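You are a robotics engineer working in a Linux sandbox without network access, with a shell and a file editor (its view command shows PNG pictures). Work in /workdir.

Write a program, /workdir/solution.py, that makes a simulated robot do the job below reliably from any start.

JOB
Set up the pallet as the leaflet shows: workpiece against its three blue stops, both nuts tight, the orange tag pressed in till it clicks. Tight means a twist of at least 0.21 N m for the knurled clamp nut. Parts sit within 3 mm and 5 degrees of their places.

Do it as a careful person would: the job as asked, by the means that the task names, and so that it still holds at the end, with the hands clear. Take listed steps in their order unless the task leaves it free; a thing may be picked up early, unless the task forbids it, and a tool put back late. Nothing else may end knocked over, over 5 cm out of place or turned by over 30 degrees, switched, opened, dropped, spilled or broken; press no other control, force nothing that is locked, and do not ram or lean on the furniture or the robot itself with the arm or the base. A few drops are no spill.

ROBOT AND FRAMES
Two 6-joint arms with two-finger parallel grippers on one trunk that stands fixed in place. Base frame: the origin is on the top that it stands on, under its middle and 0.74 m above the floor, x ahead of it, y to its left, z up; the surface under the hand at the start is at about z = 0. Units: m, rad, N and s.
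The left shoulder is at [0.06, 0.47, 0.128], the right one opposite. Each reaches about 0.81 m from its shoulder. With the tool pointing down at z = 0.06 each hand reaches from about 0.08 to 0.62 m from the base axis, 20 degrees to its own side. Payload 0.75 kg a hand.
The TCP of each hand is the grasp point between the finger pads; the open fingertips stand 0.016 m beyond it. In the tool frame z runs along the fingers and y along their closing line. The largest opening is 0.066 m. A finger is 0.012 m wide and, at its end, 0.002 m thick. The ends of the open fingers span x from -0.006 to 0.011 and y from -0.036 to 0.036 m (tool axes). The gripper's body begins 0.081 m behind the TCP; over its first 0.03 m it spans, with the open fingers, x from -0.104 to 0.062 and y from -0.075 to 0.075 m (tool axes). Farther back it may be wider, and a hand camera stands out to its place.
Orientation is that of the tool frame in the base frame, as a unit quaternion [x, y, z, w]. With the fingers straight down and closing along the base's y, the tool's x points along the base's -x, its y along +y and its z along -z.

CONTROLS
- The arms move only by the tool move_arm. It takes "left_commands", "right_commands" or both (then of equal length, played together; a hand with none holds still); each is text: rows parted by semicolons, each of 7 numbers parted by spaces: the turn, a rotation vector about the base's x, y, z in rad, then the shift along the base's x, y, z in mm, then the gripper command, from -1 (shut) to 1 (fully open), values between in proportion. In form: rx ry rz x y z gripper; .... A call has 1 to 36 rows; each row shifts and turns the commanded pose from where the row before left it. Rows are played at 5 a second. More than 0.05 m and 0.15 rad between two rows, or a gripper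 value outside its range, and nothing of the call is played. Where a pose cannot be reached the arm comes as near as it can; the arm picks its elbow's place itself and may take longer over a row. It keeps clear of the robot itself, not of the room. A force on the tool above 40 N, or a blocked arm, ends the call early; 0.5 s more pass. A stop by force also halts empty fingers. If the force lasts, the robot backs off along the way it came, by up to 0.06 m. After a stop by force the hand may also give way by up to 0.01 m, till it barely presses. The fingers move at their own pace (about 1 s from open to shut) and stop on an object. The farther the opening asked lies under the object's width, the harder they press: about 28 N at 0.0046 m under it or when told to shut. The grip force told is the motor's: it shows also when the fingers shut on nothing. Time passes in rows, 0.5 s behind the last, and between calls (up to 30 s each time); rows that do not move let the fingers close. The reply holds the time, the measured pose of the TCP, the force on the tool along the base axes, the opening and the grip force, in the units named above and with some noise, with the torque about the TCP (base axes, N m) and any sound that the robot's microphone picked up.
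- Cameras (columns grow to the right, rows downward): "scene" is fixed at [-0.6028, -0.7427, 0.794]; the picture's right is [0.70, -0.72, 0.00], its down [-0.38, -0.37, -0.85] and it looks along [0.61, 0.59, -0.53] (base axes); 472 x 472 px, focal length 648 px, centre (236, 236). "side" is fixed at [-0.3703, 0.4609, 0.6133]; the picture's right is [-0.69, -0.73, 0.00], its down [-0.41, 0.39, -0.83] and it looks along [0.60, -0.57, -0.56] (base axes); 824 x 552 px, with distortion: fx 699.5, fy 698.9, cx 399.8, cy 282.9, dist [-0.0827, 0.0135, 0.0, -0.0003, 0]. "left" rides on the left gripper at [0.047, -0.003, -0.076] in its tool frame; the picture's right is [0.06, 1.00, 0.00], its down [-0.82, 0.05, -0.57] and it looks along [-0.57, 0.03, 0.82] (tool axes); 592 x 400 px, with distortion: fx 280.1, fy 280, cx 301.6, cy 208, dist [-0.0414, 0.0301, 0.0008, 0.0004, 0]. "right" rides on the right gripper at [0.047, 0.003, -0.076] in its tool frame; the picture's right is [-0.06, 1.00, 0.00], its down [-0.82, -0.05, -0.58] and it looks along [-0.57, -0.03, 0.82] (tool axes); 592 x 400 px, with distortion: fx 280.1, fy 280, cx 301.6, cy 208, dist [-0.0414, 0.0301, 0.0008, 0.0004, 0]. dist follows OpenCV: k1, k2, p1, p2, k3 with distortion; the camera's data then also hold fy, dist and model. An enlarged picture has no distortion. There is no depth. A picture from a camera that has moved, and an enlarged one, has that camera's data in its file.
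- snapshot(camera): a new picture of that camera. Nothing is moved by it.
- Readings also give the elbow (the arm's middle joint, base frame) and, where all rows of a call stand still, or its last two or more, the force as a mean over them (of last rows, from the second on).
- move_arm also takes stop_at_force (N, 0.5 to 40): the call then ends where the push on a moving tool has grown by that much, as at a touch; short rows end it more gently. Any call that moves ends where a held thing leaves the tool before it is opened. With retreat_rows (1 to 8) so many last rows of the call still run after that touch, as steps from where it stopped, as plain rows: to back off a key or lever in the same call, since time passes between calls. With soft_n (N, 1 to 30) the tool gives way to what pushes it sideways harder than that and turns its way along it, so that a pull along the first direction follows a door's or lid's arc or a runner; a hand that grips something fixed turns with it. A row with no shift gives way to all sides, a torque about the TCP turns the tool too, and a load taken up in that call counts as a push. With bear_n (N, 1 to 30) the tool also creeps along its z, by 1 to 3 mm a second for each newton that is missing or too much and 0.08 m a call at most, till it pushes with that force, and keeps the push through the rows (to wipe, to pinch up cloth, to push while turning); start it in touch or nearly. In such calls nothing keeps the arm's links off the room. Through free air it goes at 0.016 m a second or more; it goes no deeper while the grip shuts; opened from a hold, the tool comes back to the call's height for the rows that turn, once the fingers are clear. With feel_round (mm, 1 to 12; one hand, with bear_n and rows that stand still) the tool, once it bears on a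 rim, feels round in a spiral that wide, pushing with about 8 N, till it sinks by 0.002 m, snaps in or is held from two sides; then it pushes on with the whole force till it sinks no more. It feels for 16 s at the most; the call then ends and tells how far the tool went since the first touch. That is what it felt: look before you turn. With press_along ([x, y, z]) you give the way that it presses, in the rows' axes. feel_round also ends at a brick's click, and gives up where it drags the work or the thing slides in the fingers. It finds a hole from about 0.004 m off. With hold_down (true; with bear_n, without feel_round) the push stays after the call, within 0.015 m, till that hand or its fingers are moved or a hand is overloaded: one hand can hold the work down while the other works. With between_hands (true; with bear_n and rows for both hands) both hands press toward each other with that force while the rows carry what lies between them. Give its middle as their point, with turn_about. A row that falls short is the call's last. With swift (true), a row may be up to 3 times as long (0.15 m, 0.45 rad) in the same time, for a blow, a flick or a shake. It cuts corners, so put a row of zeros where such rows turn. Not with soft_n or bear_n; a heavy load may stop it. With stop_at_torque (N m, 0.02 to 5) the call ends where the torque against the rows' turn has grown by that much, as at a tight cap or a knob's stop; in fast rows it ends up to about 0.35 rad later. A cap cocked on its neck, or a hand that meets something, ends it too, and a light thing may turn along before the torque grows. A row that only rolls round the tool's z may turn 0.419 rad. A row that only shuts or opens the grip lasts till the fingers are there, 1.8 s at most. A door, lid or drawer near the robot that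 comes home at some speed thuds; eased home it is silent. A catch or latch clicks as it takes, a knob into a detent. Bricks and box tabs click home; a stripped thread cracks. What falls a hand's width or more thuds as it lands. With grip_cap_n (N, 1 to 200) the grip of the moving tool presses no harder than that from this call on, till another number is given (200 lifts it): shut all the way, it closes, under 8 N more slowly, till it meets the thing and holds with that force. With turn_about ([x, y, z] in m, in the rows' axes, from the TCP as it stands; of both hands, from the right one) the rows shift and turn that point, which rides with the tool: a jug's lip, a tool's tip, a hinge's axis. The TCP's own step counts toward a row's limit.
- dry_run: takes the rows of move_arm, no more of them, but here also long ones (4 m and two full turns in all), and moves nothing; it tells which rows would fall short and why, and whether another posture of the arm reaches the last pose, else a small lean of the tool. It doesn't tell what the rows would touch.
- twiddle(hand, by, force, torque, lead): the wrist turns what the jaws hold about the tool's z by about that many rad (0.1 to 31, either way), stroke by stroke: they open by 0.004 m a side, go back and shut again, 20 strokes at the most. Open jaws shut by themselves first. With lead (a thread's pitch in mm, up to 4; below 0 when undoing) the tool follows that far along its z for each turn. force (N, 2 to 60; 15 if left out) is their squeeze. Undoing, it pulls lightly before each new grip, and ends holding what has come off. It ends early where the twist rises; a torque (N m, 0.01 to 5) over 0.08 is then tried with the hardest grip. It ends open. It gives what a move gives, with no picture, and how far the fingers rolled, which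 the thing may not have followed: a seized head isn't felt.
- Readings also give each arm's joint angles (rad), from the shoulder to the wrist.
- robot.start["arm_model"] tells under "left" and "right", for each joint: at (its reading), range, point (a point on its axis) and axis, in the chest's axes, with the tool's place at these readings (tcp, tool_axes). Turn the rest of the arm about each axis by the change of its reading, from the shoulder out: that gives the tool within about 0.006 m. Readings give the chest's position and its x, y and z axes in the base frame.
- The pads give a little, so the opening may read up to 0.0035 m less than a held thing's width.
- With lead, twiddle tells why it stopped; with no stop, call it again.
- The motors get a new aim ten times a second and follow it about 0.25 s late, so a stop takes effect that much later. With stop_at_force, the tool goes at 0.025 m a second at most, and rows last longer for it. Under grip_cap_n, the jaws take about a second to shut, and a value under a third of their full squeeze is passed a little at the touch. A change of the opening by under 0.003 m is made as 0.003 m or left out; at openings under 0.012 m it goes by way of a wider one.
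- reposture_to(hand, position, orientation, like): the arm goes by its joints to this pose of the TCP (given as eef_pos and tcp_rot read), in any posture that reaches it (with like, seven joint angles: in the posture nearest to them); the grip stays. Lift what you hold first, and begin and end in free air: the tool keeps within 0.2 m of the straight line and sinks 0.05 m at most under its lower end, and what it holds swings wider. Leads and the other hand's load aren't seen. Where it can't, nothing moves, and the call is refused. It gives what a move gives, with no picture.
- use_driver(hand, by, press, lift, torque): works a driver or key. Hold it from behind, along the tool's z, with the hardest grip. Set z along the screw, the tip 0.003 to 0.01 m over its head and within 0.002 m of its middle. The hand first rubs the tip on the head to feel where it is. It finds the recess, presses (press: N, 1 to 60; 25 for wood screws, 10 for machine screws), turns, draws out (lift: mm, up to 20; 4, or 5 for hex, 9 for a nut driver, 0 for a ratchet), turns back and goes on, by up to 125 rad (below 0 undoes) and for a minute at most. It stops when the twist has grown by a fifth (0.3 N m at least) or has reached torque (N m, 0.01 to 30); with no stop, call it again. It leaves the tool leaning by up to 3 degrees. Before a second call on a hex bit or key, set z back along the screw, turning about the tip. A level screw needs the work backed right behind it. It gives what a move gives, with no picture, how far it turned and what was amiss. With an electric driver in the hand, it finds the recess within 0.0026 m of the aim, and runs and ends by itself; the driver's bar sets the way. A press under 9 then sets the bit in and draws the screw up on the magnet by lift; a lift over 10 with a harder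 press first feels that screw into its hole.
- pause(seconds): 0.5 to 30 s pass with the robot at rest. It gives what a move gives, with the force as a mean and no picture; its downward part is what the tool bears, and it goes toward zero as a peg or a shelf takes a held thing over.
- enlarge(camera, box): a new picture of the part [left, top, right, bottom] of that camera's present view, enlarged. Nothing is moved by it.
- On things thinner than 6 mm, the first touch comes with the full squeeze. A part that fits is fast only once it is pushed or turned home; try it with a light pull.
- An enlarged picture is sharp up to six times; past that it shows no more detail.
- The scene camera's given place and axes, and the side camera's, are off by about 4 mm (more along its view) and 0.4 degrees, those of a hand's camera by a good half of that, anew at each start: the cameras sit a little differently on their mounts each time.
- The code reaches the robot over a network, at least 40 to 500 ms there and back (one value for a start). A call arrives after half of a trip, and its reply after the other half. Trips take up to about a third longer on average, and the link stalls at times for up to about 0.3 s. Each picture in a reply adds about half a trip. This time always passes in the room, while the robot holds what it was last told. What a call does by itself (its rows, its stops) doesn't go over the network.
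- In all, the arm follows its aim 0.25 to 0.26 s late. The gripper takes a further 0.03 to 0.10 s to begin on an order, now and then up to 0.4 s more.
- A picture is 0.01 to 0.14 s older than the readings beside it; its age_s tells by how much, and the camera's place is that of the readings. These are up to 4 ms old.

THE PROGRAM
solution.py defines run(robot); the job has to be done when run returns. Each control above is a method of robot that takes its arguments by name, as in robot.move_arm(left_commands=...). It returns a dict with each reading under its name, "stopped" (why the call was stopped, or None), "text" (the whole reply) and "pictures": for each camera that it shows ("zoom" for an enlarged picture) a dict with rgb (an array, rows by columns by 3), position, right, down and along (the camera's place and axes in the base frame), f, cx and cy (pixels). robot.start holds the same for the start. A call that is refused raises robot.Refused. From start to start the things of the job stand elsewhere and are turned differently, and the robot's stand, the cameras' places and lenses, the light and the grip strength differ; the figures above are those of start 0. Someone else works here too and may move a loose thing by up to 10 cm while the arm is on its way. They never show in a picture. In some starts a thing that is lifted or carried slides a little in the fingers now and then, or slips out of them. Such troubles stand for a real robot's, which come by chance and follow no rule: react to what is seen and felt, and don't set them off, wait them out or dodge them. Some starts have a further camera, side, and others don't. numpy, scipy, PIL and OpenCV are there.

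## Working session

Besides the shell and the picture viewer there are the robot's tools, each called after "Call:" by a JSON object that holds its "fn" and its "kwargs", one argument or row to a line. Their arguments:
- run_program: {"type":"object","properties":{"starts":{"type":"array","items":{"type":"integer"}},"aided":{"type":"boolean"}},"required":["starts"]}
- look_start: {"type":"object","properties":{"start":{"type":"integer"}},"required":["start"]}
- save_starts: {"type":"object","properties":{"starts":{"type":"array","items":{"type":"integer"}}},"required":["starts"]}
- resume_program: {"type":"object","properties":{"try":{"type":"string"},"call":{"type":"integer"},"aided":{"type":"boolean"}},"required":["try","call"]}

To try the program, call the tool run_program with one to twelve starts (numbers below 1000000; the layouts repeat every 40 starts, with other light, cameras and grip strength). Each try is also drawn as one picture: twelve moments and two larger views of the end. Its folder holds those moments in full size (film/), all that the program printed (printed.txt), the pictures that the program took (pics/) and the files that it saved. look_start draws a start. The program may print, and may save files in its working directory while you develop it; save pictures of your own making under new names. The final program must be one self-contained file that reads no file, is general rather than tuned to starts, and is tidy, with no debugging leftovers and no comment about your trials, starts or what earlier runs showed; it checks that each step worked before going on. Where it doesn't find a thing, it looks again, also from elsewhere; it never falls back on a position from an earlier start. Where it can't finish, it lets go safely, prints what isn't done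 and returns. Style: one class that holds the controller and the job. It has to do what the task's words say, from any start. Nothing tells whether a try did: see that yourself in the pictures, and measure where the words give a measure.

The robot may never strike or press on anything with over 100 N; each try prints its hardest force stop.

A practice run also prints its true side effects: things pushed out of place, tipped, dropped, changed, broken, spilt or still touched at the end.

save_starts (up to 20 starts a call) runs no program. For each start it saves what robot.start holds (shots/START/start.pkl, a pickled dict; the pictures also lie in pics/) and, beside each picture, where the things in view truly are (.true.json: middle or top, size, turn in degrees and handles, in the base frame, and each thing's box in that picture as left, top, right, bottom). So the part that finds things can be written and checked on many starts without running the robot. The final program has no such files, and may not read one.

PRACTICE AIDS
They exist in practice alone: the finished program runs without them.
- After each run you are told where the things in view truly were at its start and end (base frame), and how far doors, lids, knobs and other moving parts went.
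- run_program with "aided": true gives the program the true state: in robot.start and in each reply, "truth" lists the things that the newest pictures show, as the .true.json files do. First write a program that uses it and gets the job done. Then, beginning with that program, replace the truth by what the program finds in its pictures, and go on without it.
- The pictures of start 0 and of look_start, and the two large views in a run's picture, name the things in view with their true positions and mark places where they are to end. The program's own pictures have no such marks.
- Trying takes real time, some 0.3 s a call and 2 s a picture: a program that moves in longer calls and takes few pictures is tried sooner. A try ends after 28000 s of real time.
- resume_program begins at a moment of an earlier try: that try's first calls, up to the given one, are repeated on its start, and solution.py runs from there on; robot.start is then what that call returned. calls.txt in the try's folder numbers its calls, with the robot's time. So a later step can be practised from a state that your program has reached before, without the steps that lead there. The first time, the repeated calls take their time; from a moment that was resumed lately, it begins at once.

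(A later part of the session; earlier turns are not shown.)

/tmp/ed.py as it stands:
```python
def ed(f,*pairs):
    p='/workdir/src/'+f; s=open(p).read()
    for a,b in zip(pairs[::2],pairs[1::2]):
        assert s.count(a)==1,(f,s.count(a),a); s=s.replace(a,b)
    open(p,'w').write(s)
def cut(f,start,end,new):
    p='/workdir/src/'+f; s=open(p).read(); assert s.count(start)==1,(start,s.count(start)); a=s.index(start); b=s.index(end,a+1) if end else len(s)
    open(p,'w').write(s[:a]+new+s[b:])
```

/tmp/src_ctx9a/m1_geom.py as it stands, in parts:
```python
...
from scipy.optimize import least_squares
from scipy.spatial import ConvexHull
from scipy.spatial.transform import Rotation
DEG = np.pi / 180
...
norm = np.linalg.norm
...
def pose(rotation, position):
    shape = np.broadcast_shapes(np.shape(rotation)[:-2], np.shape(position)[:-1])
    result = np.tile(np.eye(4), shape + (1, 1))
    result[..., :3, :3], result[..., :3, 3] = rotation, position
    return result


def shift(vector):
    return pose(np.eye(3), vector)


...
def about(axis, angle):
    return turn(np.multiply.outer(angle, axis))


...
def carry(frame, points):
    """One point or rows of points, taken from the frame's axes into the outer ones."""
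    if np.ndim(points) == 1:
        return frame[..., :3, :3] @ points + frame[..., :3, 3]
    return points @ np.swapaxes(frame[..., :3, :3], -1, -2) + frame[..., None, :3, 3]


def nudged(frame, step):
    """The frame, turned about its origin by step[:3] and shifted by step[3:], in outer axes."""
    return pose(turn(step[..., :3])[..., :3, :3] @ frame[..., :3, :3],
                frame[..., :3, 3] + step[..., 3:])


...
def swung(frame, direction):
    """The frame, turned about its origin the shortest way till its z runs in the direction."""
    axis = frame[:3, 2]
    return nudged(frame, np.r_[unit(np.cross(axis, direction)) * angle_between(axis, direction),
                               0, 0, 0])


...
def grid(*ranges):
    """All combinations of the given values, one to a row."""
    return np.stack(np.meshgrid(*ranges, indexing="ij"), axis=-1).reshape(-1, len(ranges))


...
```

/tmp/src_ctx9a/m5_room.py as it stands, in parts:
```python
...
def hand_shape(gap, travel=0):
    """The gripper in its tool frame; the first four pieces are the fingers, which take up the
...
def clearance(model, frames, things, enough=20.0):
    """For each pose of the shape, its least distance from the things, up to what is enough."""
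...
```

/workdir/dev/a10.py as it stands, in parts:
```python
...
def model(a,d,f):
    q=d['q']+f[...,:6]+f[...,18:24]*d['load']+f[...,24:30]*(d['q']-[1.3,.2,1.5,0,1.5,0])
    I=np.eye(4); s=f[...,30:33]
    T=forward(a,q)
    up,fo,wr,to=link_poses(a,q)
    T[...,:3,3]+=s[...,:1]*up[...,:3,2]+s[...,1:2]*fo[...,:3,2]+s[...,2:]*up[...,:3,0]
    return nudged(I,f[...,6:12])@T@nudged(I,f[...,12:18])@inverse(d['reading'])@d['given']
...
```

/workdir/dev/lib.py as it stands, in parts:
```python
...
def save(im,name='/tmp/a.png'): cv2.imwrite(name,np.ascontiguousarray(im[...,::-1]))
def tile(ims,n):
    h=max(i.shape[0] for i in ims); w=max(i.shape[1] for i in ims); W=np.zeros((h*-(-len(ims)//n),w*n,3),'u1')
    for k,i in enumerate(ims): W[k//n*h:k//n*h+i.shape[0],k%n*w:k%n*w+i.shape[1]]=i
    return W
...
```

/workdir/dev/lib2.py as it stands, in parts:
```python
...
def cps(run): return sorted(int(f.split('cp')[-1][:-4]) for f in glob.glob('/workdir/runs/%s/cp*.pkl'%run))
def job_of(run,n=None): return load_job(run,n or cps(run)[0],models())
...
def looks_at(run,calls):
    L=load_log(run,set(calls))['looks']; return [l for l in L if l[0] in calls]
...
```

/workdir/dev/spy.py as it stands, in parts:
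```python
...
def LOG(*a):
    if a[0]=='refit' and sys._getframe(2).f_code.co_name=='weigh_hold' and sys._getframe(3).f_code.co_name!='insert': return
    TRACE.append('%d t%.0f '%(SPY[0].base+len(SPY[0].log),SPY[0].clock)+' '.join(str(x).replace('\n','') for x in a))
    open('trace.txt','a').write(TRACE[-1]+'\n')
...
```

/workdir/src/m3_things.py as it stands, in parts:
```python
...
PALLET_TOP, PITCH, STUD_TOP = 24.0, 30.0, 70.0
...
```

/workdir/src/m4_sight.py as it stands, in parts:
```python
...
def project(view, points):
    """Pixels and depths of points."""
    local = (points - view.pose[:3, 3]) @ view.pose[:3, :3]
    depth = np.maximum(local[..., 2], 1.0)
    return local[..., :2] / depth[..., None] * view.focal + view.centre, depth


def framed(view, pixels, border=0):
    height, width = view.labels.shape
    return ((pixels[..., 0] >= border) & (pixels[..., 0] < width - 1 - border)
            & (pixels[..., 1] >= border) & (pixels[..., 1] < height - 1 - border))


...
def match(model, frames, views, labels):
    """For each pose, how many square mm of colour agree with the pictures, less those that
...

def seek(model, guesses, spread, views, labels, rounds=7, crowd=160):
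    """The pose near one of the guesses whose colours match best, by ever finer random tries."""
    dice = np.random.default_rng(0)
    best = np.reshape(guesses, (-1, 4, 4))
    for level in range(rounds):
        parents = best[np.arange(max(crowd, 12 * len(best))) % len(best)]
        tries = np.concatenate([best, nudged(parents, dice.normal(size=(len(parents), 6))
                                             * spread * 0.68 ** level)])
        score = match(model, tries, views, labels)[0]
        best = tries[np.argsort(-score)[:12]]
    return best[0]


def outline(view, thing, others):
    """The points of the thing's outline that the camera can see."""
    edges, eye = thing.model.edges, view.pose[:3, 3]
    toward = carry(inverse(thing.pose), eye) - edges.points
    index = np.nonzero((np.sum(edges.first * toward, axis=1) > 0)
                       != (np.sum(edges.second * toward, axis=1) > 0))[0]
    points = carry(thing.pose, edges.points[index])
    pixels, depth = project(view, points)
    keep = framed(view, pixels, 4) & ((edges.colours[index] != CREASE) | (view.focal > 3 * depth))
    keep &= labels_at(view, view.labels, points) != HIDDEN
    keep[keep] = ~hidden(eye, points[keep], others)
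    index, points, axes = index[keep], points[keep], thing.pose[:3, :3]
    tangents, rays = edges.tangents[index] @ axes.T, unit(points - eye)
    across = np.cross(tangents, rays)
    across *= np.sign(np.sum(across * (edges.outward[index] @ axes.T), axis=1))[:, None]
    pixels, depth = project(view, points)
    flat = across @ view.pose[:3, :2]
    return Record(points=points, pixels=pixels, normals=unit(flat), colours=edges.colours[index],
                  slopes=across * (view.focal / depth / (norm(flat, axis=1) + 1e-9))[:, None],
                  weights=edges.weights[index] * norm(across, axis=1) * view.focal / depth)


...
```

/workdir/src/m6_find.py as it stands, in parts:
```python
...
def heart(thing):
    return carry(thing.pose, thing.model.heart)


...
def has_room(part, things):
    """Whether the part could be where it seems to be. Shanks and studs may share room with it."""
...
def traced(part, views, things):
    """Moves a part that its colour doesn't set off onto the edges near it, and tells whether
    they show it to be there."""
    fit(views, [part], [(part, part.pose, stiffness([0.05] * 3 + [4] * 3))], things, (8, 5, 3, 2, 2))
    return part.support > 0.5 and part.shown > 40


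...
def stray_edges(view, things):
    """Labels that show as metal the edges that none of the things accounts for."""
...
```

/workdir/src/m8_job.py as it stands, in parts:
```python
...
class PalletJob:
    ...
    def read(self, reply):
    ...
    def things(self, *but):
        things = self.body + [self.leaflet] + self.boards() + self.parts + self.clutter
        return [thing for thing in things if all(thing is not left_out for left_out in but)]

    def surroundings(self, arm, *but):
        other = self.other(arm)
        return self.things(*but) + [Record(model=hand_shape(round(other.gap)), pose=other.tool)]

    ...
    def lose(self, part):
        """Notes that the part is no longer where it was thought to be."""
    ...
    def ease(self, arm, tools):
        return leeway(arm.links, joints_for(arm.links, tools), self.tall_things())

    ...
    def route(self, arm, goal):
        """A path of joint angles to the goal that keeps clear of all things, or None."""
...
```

```bash
cd /workdir; cat src/m5_room.py | sed -n 1,42p; sed -n 58,118p src/m5_room.py; cat > /tmp/a.py <<'E'
exec(open('/workdir/dev/lib2.py').read())
for run,n in (('037_start27',1044),('037_start31',676),('037_start34',775),('037_start33',None),('037_start35',None),('037_start37',None),('037_start29',None)):
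    if n is None:
        n=[int(l.split()[0]) for l in open('/workdir/runs/%s/trace.txt'%run) if 'CP mishap no clear' in l][0]
    J=job_of(run,n)
    for a in J.arms:
        if norm(a.tool[:3,3]-a.home[:3,3])>30:
            hand=hand_shape(round(a.gap))
            print(run,n,a.name,a.tool[:3,3],a.tool[:3,2],'q',a.joints,'ease',J.ease(a,a.tool),'held',bool(a.held),[(t.model.name,round(clearance(hand,a.tool,[t],40.)[0])) for t in J.surroundings(a) if clearance(hand,a.tool,[t],40.)[0]<39], J.route(a,a.home) is not None)
    print('   leaflet',J.leaflet.pose[:2,3])
E
python3 /tmp/a.py
```

```text
# ---------------------------------------------------------------- keeping clear

FULL_GAP = 66
SIDE_WALL, BACK_WALL = 530.0, 540.0
LINK_RADII = np.array([35, 30, 68] + [40] * 7)
JOINT_LIMITS = np.array([[0.0, -1.0, 0.68, -2.4, 0.35, -2.98], [2.9, 1.15, 2.75, 2.4, 2.1, 2.98]])


@lru_cache(maxsize=None)
def hand_shape(gap, travel=0):
    """The gripper in its tool frame; the first four pieces are the fingers, which take up the
    room that they need to open by the travel."""
    fingers = []
    for side in (-1, 1):
        blade = [(x, side * (gap / 2 + y), FINGERTIP[2] - s) for s in (0, 60)
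                 for x in (-1.6 - 0.43 * s, 8.7 + 0.17 * s)
                 for y in (0.093 * s, 1.7 + 0.44 * s + travel / 2)]
        fingers += [piece(OTHER, blade), box(
            OTHER, (-32, 27), side * (gap / 2 + np.array([5, 28 + travel / 2])), (-75, -42))]
    return shape("hand", fingers + [
        box(OTHER, (-35, 35), (-76, 76), (-102, -75)), box(OTHER, (35, 62), (-16, 16), (-100, -70)),
        box(OTHER, (-108, -35), (-22, 22), (-140, -86)),
        box(OTHER, (-38, 38), (-38, 38), (-200, -102))], spacing=0)


def gripping_hand(width):
    """The room that the hand needs to take or let go of a part of this width."""
    return hand_shape(round(width) - 2, min(9, FULL_GAP + 2 - round(width)))


def robot_body():
    """The trunk with its leaning mast, and the feet of both arms."""
    mast = np.vstack([at_height(circle(26, centre, 8), z)
                      for centre, z in (((0, 0), 80), ((-170, 0), 600))])
    feet = [[turned(OTHER, [(115, 0), (115, 15), (90, 80), (80, 210)], (60, y)),
             box(OTHER, (-160, 0), (y - 65, y + 65), (0, 70))] for y in (-470, 470)]
    return [Record(pose=np.eye(4), model=shape("robot", pieces, spacing=0)) for pieces in (
        [turned(OTHER, [(52, 0), (52, 45), (40, 95)]), piece(OTHER, mast)], *feet)]


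def clearance(model, frames, things, enough=20.0):
    """For each pose of the shape, its least distance from the things, up to what is enough."""
    frames = np.reshape(frames, (-1, 4, 4))
    least, backs = np.full(len(frames), enough), inverse(frames)
    for thing in things:
        index = np.nonzero((least > 0) & (distance_to(model.pieces, carry(backs, carry(
            thing.pose, thing.model.centre))) < thing.model.radius + least))[0]
        if not len(index):
            continue
        inward = backs[index] @ thing.pose
        outward = inverse(inward)
        for solid, other, there, back in ((model, thing.model, outward, inward),
                                          (thing.model, model, inward, outward)):
            for item in solid.pieces:
                centres = carry(there, item.centre)
                near = distance_to(other.pieces, centres) < item.radius + least[index]
                near &= least[index] > 0
                if near.any():
                    middle = centres[near].mean(axis=0)
                    reach = item.radius + enough + norm(centres[near] - middle, axis=1).max()
                    close = other.points[norm(other.points - middle, axis=1) < reach]
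                    if len(close):
                        gaps = distance_to([item], carry(back[near], close)).min(axis=1)
                        least[index[near]] = np.minimum(least[index[near]], gaps)
    return least


def room_between(tools, width, grasp, grasp_width):
    """How near two hands come when one goes to each of the tool poses to take a part over from
    the other, which then lets go and backs off."""
    room = np.full(len(tools), 10.0)
    for opened, back, grasp_opened, grasp_back in ((7, 0, 0, 0), (0, 0, 7, 0), (7, 12, 0, 0),
                                                   (0, 0, 7, 12), (7, 30, 0, 0), (0, 0, 7, 30)):
        giver = Record(model=hand_shape(round(grasp_width + grasp_opened)),
                       pose=backed(grasp, grasp_back))
        room[room > 0] = np.minimum(room[room > 0], clearance(
            hand_shape(round(width + opened)), backed(tools[room > 0], back), [giver], 10.0))
    return room


def lowest(model, frames):
    corners = np.vstack([item.rough for item in model.pieces])
    return carry(frames, corners)[..., 2].min(axis=-1)


def link_points(links, joints):
    """Points along the middle of the upper arm and the forearm."""
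    upper, fore, _, _ = link_poses(links, joints)
    return np.concatenate([carry(upper, np.array([(0, 0, 150), (20, 0, 300), (60, 0, 300)])),
                           carry(fore, np.outer(np.arange(60, 301, 40), Z))], axis=-2)


def leeway(links, joints, tall):
    """How far the arm is from its limits, the walls and the tall things, roughly in radians."""
    points = link_points(links, joints)
    gaps = [SIDE_WALL - LINK_RADII - points[..., 1], BACK_WALL - LINK_RADII - points[..., 0],
            points[..., 2] - 110]
    gaps += [distance_to(thing.model.pieces, carry(inverse(thing.pose), points)) - 50
             for thing in tall]
    return np.minimum(np.minimum(joints - JOINT_LIMITS[0], JOINT_LIMITS[1] - joints).min(axis=-1),
                      np.min(gaps, axis=(0, -1)) / 150)
037_start27 1044 left [-167.4    69.4   147.69] [ 0.45  0.06 -0.89] q [ 2.22  0.61  1.01 -0.34  1.85  2.33] ease 0.24938956090894115 held False [] False
   leaflet [305.24 -44.66]
037_start31 676 left [-153.7    92.71  181.29] [ 0.41 -0.   -0.91] q [ 2.25  0.43  1.17 -0.37  1.76  2.16] ease 0.343888414095328 held False [] False
   leaflet [337.99 -20.57]
037_start34 775 left [-193.89   50.94  188.72] [ 0.33  0.07 -0.94] q [ 2.21  0.75  0.58 -0.29  2.09  2.28] ease -0.10089588159006369 held False [('robot', 24)] False
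   leaflet [ 339.19 -107.52]
037_start33 974 right [-174.03  -80.03  154.14] [ 0.23 -0.14 -0.96] q [ 2.16  0.53  1.07 -0.13  1.78  2.55] ease 0.32236817354686975 held False [] False
   leaflet [339.97 -75.16]
037_start35 698 right [-191.28  -64.96  135.8 ] [ 0.37 -0.1  -0.92] q [ 2.22  0.68  0.9  -0.29  1.92  2.38] ease 0.17830912128489085 held False [] False
   leaflet [ 339.88 -122.48]Traceback (most recent call last):
  File "/tmp/a.py", line 4, in <module>
    n=[int(l.split()[0]) for l in open('/workdir/runs/%s/trace.txt'%run) if 'CP mishap no clear' in l][0]
      ~~~~~~~~~~~~~~~~~~~~~~~~~~~~~~~~~~~~~~~~~~~~~~~~~~~~~~~~~~~~~~~~~~~~~~~~~~~~~~~~~~~~~~~~~~~~~~~~^^^
IndexError: list index out of range
```

```bash
cd /workdir; python3 - <<'E'
import glob,re
for f in sorted(glob.glob('/workdir/runs/03[3567]*/trace.txt')):
    g=None; L=[l.split() for l in open(f)]
    for i,w in enumerate(L):
        if len(w)>2 and w[2]=='grip': g=int(w[1][1:])
        s=' '.join(w)
        if 'CP mishap' in s and 'left the tool' in s and 'injected' not in s:
            n=[' '.join(x[3:]) for x in L[i+1:i+4] if len(x)>2 and x[2]=='lost']
            print(f.split('/')[-2][-10:],int(w[1][1:])-g,'s',n[0] if n else '',end=' | ')
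E
echo; for s in 30 35 37; do echo == $s; n=$(grep -n "DROP" runs/037_start$s/trace.txt | tail -1 | cut -d: -f1); tail -n +$n runs/037_start$s/trace.txt | grep -v " pallet " | sed -E 's/ +/ /g; s/\[ /[/g; s/ \]/]/g; s/([0-9]\.[0-9]{3})[0-9]+/\1/g' | cut -c1-140 | head -9; done
```

```text
033_start1 21 s  | 033_start1 5 s  | 33_start11 8 s  | 33_start17 6 s  | 033_start4 2 s  | 033_start4 6 s  | 033_start4 2 s  | 033_start7 7 s  | 033_start7 5 s  | 35_start12 1 s rest pad [ 32.6 177.38 91.44] | 35_start12 2 s datum ball [152.12 178.56 109.65] | 35_start13 5 s stop pin [214.7 104.18 103.51] | 35_start13 2 s datum ball [149.34 176.06 67.32] | 035_start3 1 s strap [ 158. -283.22 104.1 ] | 36_start12 1 s datum ball [151.87 221.95 65.29] | 36_start12 4 s strap [ 165.78 -148.72 111.68] | 36_start19 2 s workpiece [ 238.94 -259.19 119.86] | 36_start24 10 s rest pad [179.77 -40.09 97.39] | 36_start26 4 s nut [ 98.77 -201.15 107.43] | 37_start29 1 s stop pin [261.93 97.47 65.77] | 37_start29 2 s stop pin [218.84 180.63 75.86] | 37_start29 31 s stop pin [199.01 -72.1 96.56] | 37_start29 2 s stop pin [218.31 227.71 76.15] | 37_start30 7 s rest pad [174.21 -34.59 112.56] | 37_start37 2 s rest pad [296.28 -4.83 86.92] | 37_start37 1 s datum ball [183.7 97.54 95.87] | 37_start38 1 s strap [ 136.48 -279.1 104.04] | 
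== 30
595 t1237 DROP workpiece [166.7 -41.07 111.66] [0.1 21.45 64.16]
597 t1240 CP mishap injected: the held thing left the tool
598 t1242 lost workpiece [167.09 -41.21 110.65]
598 t1242 further the workpiece has slipped out
610 t1267 edges workpiece [174.82 -39.5 16.35] 0.558
709 t1498 CP mishap no workpiece is to be seen
810 t1731 CP mishap no workpiece is to be seen
911 t1971 CP mishap no workpiece is to be seen
1011 t2204 CP mishap no workpiece is to be seen
== 35
459 t827 DROP workpiece [167.86 -36.23 94.64] [-0.74 21.58 47.14]
461 t830 CP mishap injected: the held thing left the tool
462 t832 lost workpiece [168.56 -36.65 92.35]
462 t832 further the workpiece has slipped out
474 t854 found workpiece [221.83 -220.02 72.96] [-0.04 -0.61 0.79] 0.49 0.41
482 t872 lost rest pad [177.83 -34.65 32.48]
482 t872 lost workpiece [221.83 -220.02 72.96]
482 t872 edges workpiece [36.54 -132.44 82.36] 0.730
494 t897 lost stop pin [175.7 23.38 40.45]
== 37
603 t1100 DROP workpiece [187.43 -72.72 127.24] [33.81 42.97 79.75]
605 t1103 CP mishap injected: the held thing left the tool
606 t1105 lost workpiece [187.19 -70.05 129.35]
606 t1105 further the workpiece has slipped out
618 t1127 edges workpiece [208.33 -66.89 57.16] 0.504
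717 t1329 lost stop pin [204.49 -69.36 39.67]
717 t1329 lost datum ball [204.5 -129.16 29.82]
717 t1329 CP mishap no workpiece is to be seen
718 t1333 further no clear way for the left arm
```

```bash
cd /workdir; cat > /tmp/w.py <<'E'
exec(open('/workdir/dev/lib2.py').read())
import time
def case(s,n,name,k=13):
    run='037_start%d'%s; cp=max(c for c in cps(run) if c<=n); J=job_of(run,cp); J.robot=Record(base=0,log=[])
    w=[a.held for a in J.arms if a.held][0]; assert w.model.name==name
    J.lose(w); L=looks_at(run,range(n+1,n+k)); L=[l for l in L if l[1].focal<300]
    return J,w,L,[l[1] for l in L]
PAL=np.uint8([[0,0,0]]*2+[[255,255,255]]+[[0,0,0]]*8+[[0,0,160],[0,0,0],[90,90,90]])
def crop(im,v,p,r=130,k=1):
    px,d=project(v,p); x,y=np.clip(px.round().astype(int),0,[591,399])
    return cv2.resize(cv2.copyMakeBorder(np.clip(im,0,255).astype(np.uint8),r,r,r,r,0)[y:y+2*r,x:x+2*r],None,fx=k,fy=k)
E
cat > /tmp/a.py <<'E'
exec(open('/tmp/w.py').read())
ims=[]
for s,n in ((30,598),(35,462),(37,606)):
    J,w,L,V=case(s,n,'workpiece'); c=heart(w)*[1,1,0]+60*Z
    ims+=[crop(v.rgb,v,c,110) for v in V[:6]]
    if s!=35: ims+=[crop(PAL[stray_edges(v,J.things())],v,c,110) for v in V[:6]]
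save(tile(ims,6),'/tmp/a.png')
E
rm -f /tmp/a.png; python3 /tmp/a.py
```

```text
lost workpiece [166.99 -41.   110.75]
lost workpiece [168.58 -36.44  92.47]
lost workpiece [187.19 -70.15 129.35]
```

View /tmp/a.png

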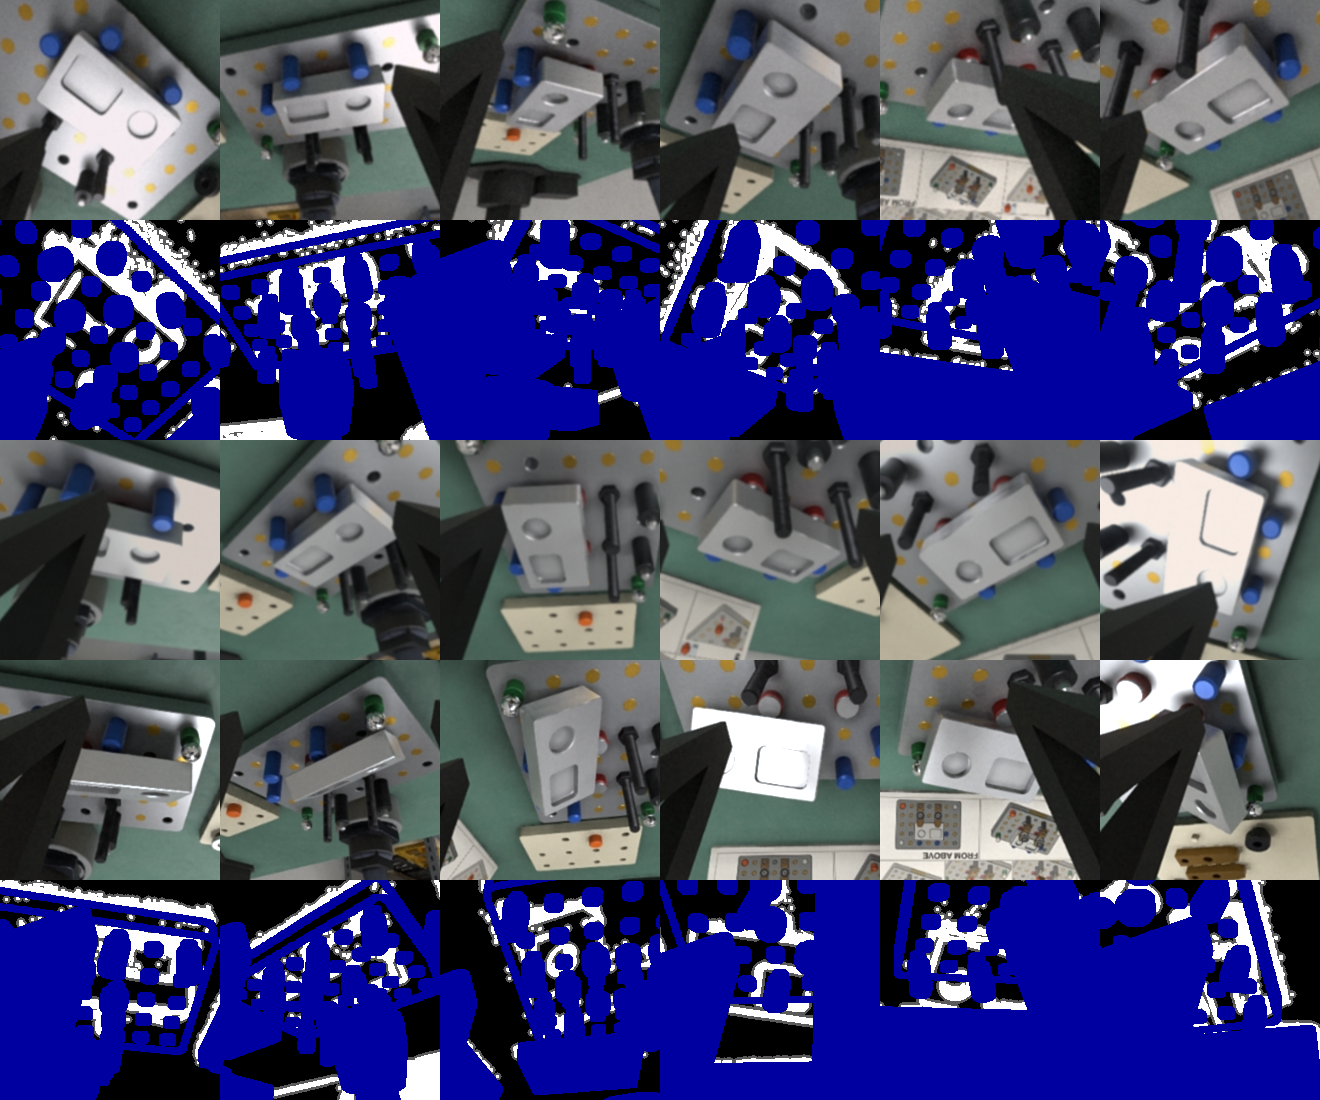

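```bash
cd /workdir; cat > /tmp/e4.py <<'E'
exec(open('dev/ed.py').read())
cut('m4_sight.py','def seek(','def outline(','''def climb(score, guesses, spread, rounds, crowd):
    """The poses near the guesses that score best, by ever finer random tries."""
    dice, best = np.random.default_rng(0), np.reshape(guesses, (-1, 4, 4))
    for level in range(rounds):
        parents = best[np.arange(max(crowd, 12 * len(best))) % len(best)]
        tries = np.concatenate([best, nudged(parents, dice.normal(size=(len(parents), 6))
                                             * spread * 0.68 ** level)])
        best = tries[np.argsort(-score(tries))[:max(12, crowd // 50)]]
    return best


def seek(model, guesses, spread, views, labels, rounds=7, crowd=160):
    """The pose near one of the guesses whose colours match best."""
    return climb(lambda tries: match(model, tries, views, labels)[0], guesses, spread, rounds, crowd)[0]


def seek_rim(model, guesses, spread, views):
    """The same for a part that its colour doesn't set off: the edges of its top face have to run
    along edges in the pictures. Directions are complex numbers, squared to drop their sign."""
    top = np.nonzero(abs(model.edges.points[:, 2] - model.pieces[0].corners[:, 2].max()) < 0.1)[0]
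    top = top[np.linspace(0, len(top) - 1, 48).astype(int)]
    ends = np.array([model.edges.points[top], model.edges.points[top] + model.edges.tangents[top]])
    fields = []
    for view in views:
        down, right = np.gradient(np.log(view.rgb.mean(axis=2).clip(0) + 30))
        runs = (down - 1j * right) ** 2
        fields.append(gaussian_filter(runs / (abs(runs) + EPS ** 2) * (view.labels != HIDDEN), SIG))

    def score(tries):
        starts, stops, total = carry(tries, ends[0]), carry(tries, ends[1]), 0
        for view, field in zip(views, fields):
            pixels = project(view, starts)[0]
            runs = ((project(view, stops)[0] - pixels) @ [1, 1j] + 1e-6) ** 2
            inside = framed(view, pixels)
            columns, rows = np.moveaxis((pixels * inside[..., None] + 0.5).astype(int), -1, 0)
            total = total + np.sum((field[rows, columns] * abs(runs) / runs).real * inside, axis=1)
        return total
    best = climb(score, guesses, spread, 9, CROWD)
    LOG('rim', score(best[:1]) / 48 / len(views))
    return best[0]


EPS, SIG, CROWD = 0.025, 1.5, 15000


''')
ed('m1_geom.py','from scipy.spatial import','from scipy.ndimage import gaussian_filter\nfrom scipy.spatial import')
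E
python3 /tmp/e4.py; head -14 src/m1_geom.py; for s in 28 29 36 31 33 34 38; do grep -A4 "DROP w" runs/037_start$s/trace.txt | grep -E " lost |DROP" | sed -E "s/ +/ /g; s/^/$s: /" | cut -c1-90; done; for s in 28 29 36 33 38; do grep -E " (found|traced|edges) w" runs/037_start$s/trace.txt | tail -n +4 | head -7 | sed -E "s/ +/ /g; s/^/$s: /" | cut -c1-100; done
```

```text
"""Set up a grid pallet as its leaflet shows, with two arms and their hand cameras.

Lengths are in millimetres and angles in radians. Poses are 4 x 4 matrices; most helpers also
take stacks of them.
"""
from contextlib import suppress
from functools import lru_cache
from types import SimpleNamespace as Record

import cv2
import numpy as np
from scipy.optimize import least_squares
from scipy.ndimage import gaussian_filter
from scipy.spatial import ConvexHull
28: 595 t1128 DROP workpiece [164.95 -38.63 113.2 ] [-1.9 21.18 65.7 ]
28: 598 t1132 lost workpiece [165.16 -38.73 112.4 ]
28: 758 t1396 DROP washer [ 82.14 -78.04 127.04] [ 37.88 -61.45 98.3 ]
28: 761 t1400 lost washer [ 82.87 -77. 127.44]
29: 587 t1090 DROP workpiece [162.25 -40.32 112.17] [-1.04 20.97 64.68]
29: 590 t1095 lost workpiece [161.94 -40.32 111.67]
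29: 728 t1326 DROP washer [105.76 -81.76 120.97] [ 40.39 -35.07 92.23]
29: 732 t1333 lost washer [107.18 -79.82 166.91]
36: 475 t922 DROP workpiece [163.11 -41.2 94.75] [ 0.23 20.35 47.25]
36: 478 t927 lost workpiece [162.7 -40.22 93.78]
31: 583 t978 DROP washer [107.82 -97.28 124.22] [ 54.66 -34.01 95.47]
31: 587 t984 lost washer [108.44 -97.22 168.94]
33: 625 t1218 DROP washer [ 99.77 -86.15 125.74] [ 46.88 -44.24 96.99]
33: 629 t1225 lost washer [100.98 -83.63 170.11]
34: 594 t866 DROP washer [112.17 -87.74 124.33] [ 46.72 -37.92 95.58]
34: 598 t872 lost washer [112.66 -88.02 169.12]
38: 592 t983 DROP washer [110.56 -83.51 124.89] [ 44.78 -36.2 96.14]
38: 596 t989 lost washer [112.64 -83.17 170.42]
28: 610 t1157 edges workpiece [166.82 -40.85 61.27] 0.6946107784431138
28: 610 t1157 traced workpiece [166.76 -42.03 61.35] 0.763216267628337
28: 633 t1206 found workpiece [ 334.96 -377.86 23.53] [-0. -0. 1.] 0.84 0.99
28: 773 t1420 found washer [ 79.99 -77.79 79.06] [ 0. -0. 1.] 0.88 0.71
29: 602 t1117 edges workpiece [161.7 -40.21 61.54] 0.6992753623188406
29: 602 t1117 traced workpiece [162.38 -40.54 61.72] 0.8018669254246428
29: 744 t1355 found washer [ 106.87 -194.25 4.75] [-0. -0. 1.] 0.95 0.93
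29: 758 t1388 traced washer [ 106.59 -194.13 4.33] 0.9455866818153507
29: 772 t1427 traced washer [ 106.66 -193.94 4.38] 0.9274760283122172
36: 490 t951 edges workpiece [163.59 -40.4 59.73] 0.717948717948718
36: 490 t951 traced workpiece [162.76 -40.67 61.27] 0.8138900773442551
33: 641 t1249 edges washer [100.95 -54.46 14.03] 0.8019323671497585
33: 803 t1575 found washer [ 99.55 245.52 13.37] [-0.21 0.91 0.36] 0.8 0.27
33: 817 t1614 edges washer [191.22 12.96 22.71] 0.6
38: 608 t1008 found washer [ 84.41 154.02 12.76] [-1. 0.05 0. ] 0.72 0.35
38: 651 t1077 traced washer [ 83.36 155.01 7.23] 0.5209072407660389
38: 665 t1110 traced washer [ 83.55 155.69 6.97] 0.5782221187833733
38: 679 t1144 traced washer [ 83.99 154.88 6.98] 0.5587749392157152
38: 693 t1177 traced washer [ 83.97 152.82 7.08] 0.5847196655662901
38: 707 t1210 traced washer [ 84.37 151.46 6.77] 0.6170067800243962
38: 721 t1244 traced washer [ 84.93 151.11 6.82] 0.5627470336444704
```

```bash
cd /workdir; cat > /tmp/a.py <<'E'
exec(open('/tmp/w.py').read())
import sys
C=[(s,)+case(s,n,'workpiece') for s,n in ((30,598),(35,462),(37,606),(28,598),(29,590),(36,478))]
for EPS,SIG,CROWD in ((0.025,1.5,10000),(0.015,2.5,10000),(0.04,2.5,10000)):
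    print(EPS,SIG,CROWD)
    for s,J,w,L,V in C:
        t=time.time(); p=Record(model=w.model)
        spots=w.pose[:3,3]*[1,1,0]+grid((-30,-15,0,15,30),(-30,-15,0,15,30),(PALLET_TOP+14,PALLET_TOP+26))
        LOG=lambda *a: print(a[1].round(2),end=' ')
        p.pose=seek_rim(w.model,pose(swung(w.pose,Z)[:3,:3],spots),np.array([.2,.2,.15,8,8,6]),V)
        ok=traced(p,V,J.things())
        print(s,ok,round(p.support,2),carry(p.pose,12*Z),p.pose[:3,2],has_room(p,J.things()),round(time.time()-t))
E
python3 /tmp/a.py | grep -v ^lost
```

```text
0.025 1.5 10000
[0.51] 30 True 0.81 [166.71 -41.2   50.16] [-0.  0.  1.] True 3
[0.46] 35 True 0.78 [167.68 -36.29  49.99] [-0.01 -0.    1.  ] True 3
[0.44] 37 True 0.82 [174.57 -79.11  55.14] [-0.52 -0.04  0.85] True 3
[0.52] 28 True 0.76 [166.78 -42.01  49.85] [-0. -0.  1.] True 3
[0.44] 29 True 0.8 [162.37 -40.56  50.22] [0. 0. 1.] True 3
[0.46] 36 True 0.81 [162.76 -40.7   49.77] [0. 0. 1.] True 3
0.015 2.5 10000
[0.43] 30 True 0.81 [166.72 -41.2   50.16] [-0.01  0.    1.  ] True 3
[0.41] 35 True 0.78 [167.68 -36.29  49.99] [-0.01 -0.    1.  ] True 3
[0.38] 37 True 0.82 [174.58 -79.11  55.12] [-0.52 -0.04  0.85] True 3
[0.42] 28 True 0.76 [166.78 -42.01  49.85] [-0. -0.  1.] True 3
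[0.36] 29 True 0.8 [162.37 -40.56  50.22] [0. 0. 1.] True 3
[0.38] 36 True 0.81 [162.76 -40.7   49.77] [-0.  0.  1.] True 3
0.04 2.5 10000
[0.33] 30 True 0.81 [166.71 -41.2   50.16] [-0.  0.  1.] True 3
[0.3] 35 True 0.78 [167.68 -36.29  49.99] [-0.01 -0.    1.  ] True 3
[0.31] 37 True 0.81 [174.8  -79.13  54.94] [-0.53 -0.04  0.85] True 3
[0.34] 28 True 0.76 [166.78 -42.01  49.85] [-0. -0.  1.] True 3
[0.28] 29 True 0.8 [162.37 -40.56  50.22] [0. 0. 1.] True 3
[0.3] 36 True 0.81 [162.76 -40.7   49.77] [0. 0. 1.] True 3
```

```bash
cd /workdir; cat > /tmp/a.py <<'E'
exec(open('/tmp/w.py').read())
C=[(s,)+case(s,n,'washer') for s,n in ((31,587),(33,629),(34,598),(38,596),(28,761),(29,732))]
TR={31:(112,-94,27),33:(95,-83,37),34:(103,-77,37),38:(104,-63,37),28:(80,-78,79),29:(107,-194,3)}
ims=[]
for EPS,SIG,CROWD in ((0.025,1.5,10000),(0.025,1.0,20000)):
    print(EPS,SIG,CROWD)
    for s,J,w,L,V in C:
      for kind in (0,1):
        t=time.time(); p=Record(model=w.model)
        spots=carry(J.pallet.pose,grid(np.arange(-100,101,10),np.arange(-70,71,10),(0,38) if kind==0 else (11,)))
        LOG=lambda *a: print(a[1].round(2),end=' ')
        G=shift(spots) if kind==0 else (shift(spots)[:,None]@about(Z,np.arange(0,360,60)*DEG)@about(Y,1.4))
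        p.pose=seek_rim(w.model,G,np.array([.15,.15,.3,4,4,2]),V)
        ok=traced(p,V,J.things())
        print(s,kind,ok,round(p.support,2),round(p.shown),heart(p),TR[s],p.pose[:3,2],has_room(p,J.things()),round(time.time()-t))
for s,J,w,L,V in C[:4]: ims+=[crop(v.rgb*1.3,v,np.array(TR[s],float),55,2) for v in V[:6]]
save(tile(ims,6),'/tmp/a.png')
E
rm -f /tmp/a.png; python3 /tmp/a.py | grep -v ^lost
```

```text
0.025 1.5 10000
[0.35] 31 0 True 0.79 238 [108.66 -97.23  28.72] (112, -94, 27) [-0.02 -0.03  1.  ] True 3
[0.36] 31 1 False 0.46 147 [159.88 -92.44  35.07] (112, -94, 27) [-0.03  0.84  0.55] True 3
[0.37] 33 0 False 0.81 19 [113.61  -8.64  64.92] (95, -83, 37) [0.03 0.61 0.79] False 3
[0.39] 33 1 False 0.37 61 [88.81  3.65 31.73] (95, -83, 37) [ 0.57 -0.82  0.02] True 3
[0.29] 34 0 True 0.64 104 [179.89 -64.39  61.25] (103, -77, 37) [-0.07 -0.04  1.  ] True 3
[0.34] 34 1 False 0.39 161 [231.21 -93.42  38.42] (103, -77, 37) [ 0.99 -0.01 -0.15] True 4
[0.35] 38 0 True 0.51 170 [178.45 -59.81  61.13] (104, -63, 37) [0.05 0.08 1.  ] True 3
[0.36] 38 1 False 0.4 23 [200.97 -20.67  26.97] (104, -63, 37) [-1.   -0.03 -0.06] True 3
[0.48] 28 0 True 0.87 278 [ 80.   -77.82  79.06] (80, -78, 79) [ 0.01 -0.02  1.  ] True 3
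[0.4] 28 1 False 0.45 161 [ 110.   -149.91   31.69] (80, -78, 79) [-0.01 -1.   -0.06] True 4
[0.41] 29 0 True 0.52 102 [123.75  63.68  27.84] (107, -194, 3) [-0.02  0.69  0.72] True 3
[0.38] 29 1 False 0.38 215 [ 117.71 -150.26   28.68] (107, -194, 3) [ 0.01 -0.99  0.14] True 4
0.025 1.0 20000
[0.42] 31 0 True 0.79 237 [108.67 -97.24  28.74] (112, -94, 27) [-0.   -0.03  1.  ] True 7
[0.42] 31 1 True 0.7 57 [174.28 -82.16  28.71] (112, -94, 27) [0.01 0.81 0.58] True 7
[0.41] 33 0 False 0.81 18 [113.6   -8.58  64.64] (95, -83, 37) [0.05 0.62 0.78] False 7
[0.43] 33 1 False 0.38 63 [89.96  4.68 31.72] (95, -83, 37) [ 0.57 -0.82  0.  ] True 7
[0.34] 34 0 True 0.51 188 [179.94 -64.43  61.89] (103, -77, 37) [-0.02 -0.04  1.  ] True 7
[0.38] 34 1 False 0.48 74 [229.3  -94.56  16.74] (103, -77, 37) [ 1.   -0.   -0.07] True 7
[0.4] 38 0 True 0.58 142 [178.46 -59.83  60.86] (104, -63, 37) [0.07 0.09 0.99] True 7
[0.41] 38 1 False 0.44 24 [200.97 -20.74  26.89] (104, -63, 37) [-1.   -0.03 -0.07] True 7
[0.38] 28 0 False 0.37 100 [190.39  60.84  30.4 ] (80, -78, 79) [0.02 0.63 0.77] True 7
[0.47] 28 1 False 0.42 156 [ 112.36 -150.13   33.9 ] (80, -78, 79) [-0.01 -1.   -0.05] True 7
[0.47] 29 0 True 0.55 105 [123.49  63.17  28.35] (107, -194, 3) [-0.02  0.69  0.72] True 7
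[0.44] 29 1 False 0.4 217 [ 118.26 -150.31   28.45] (107, -194, 3) [ 0.01 -0.99  0.14] True 7
```

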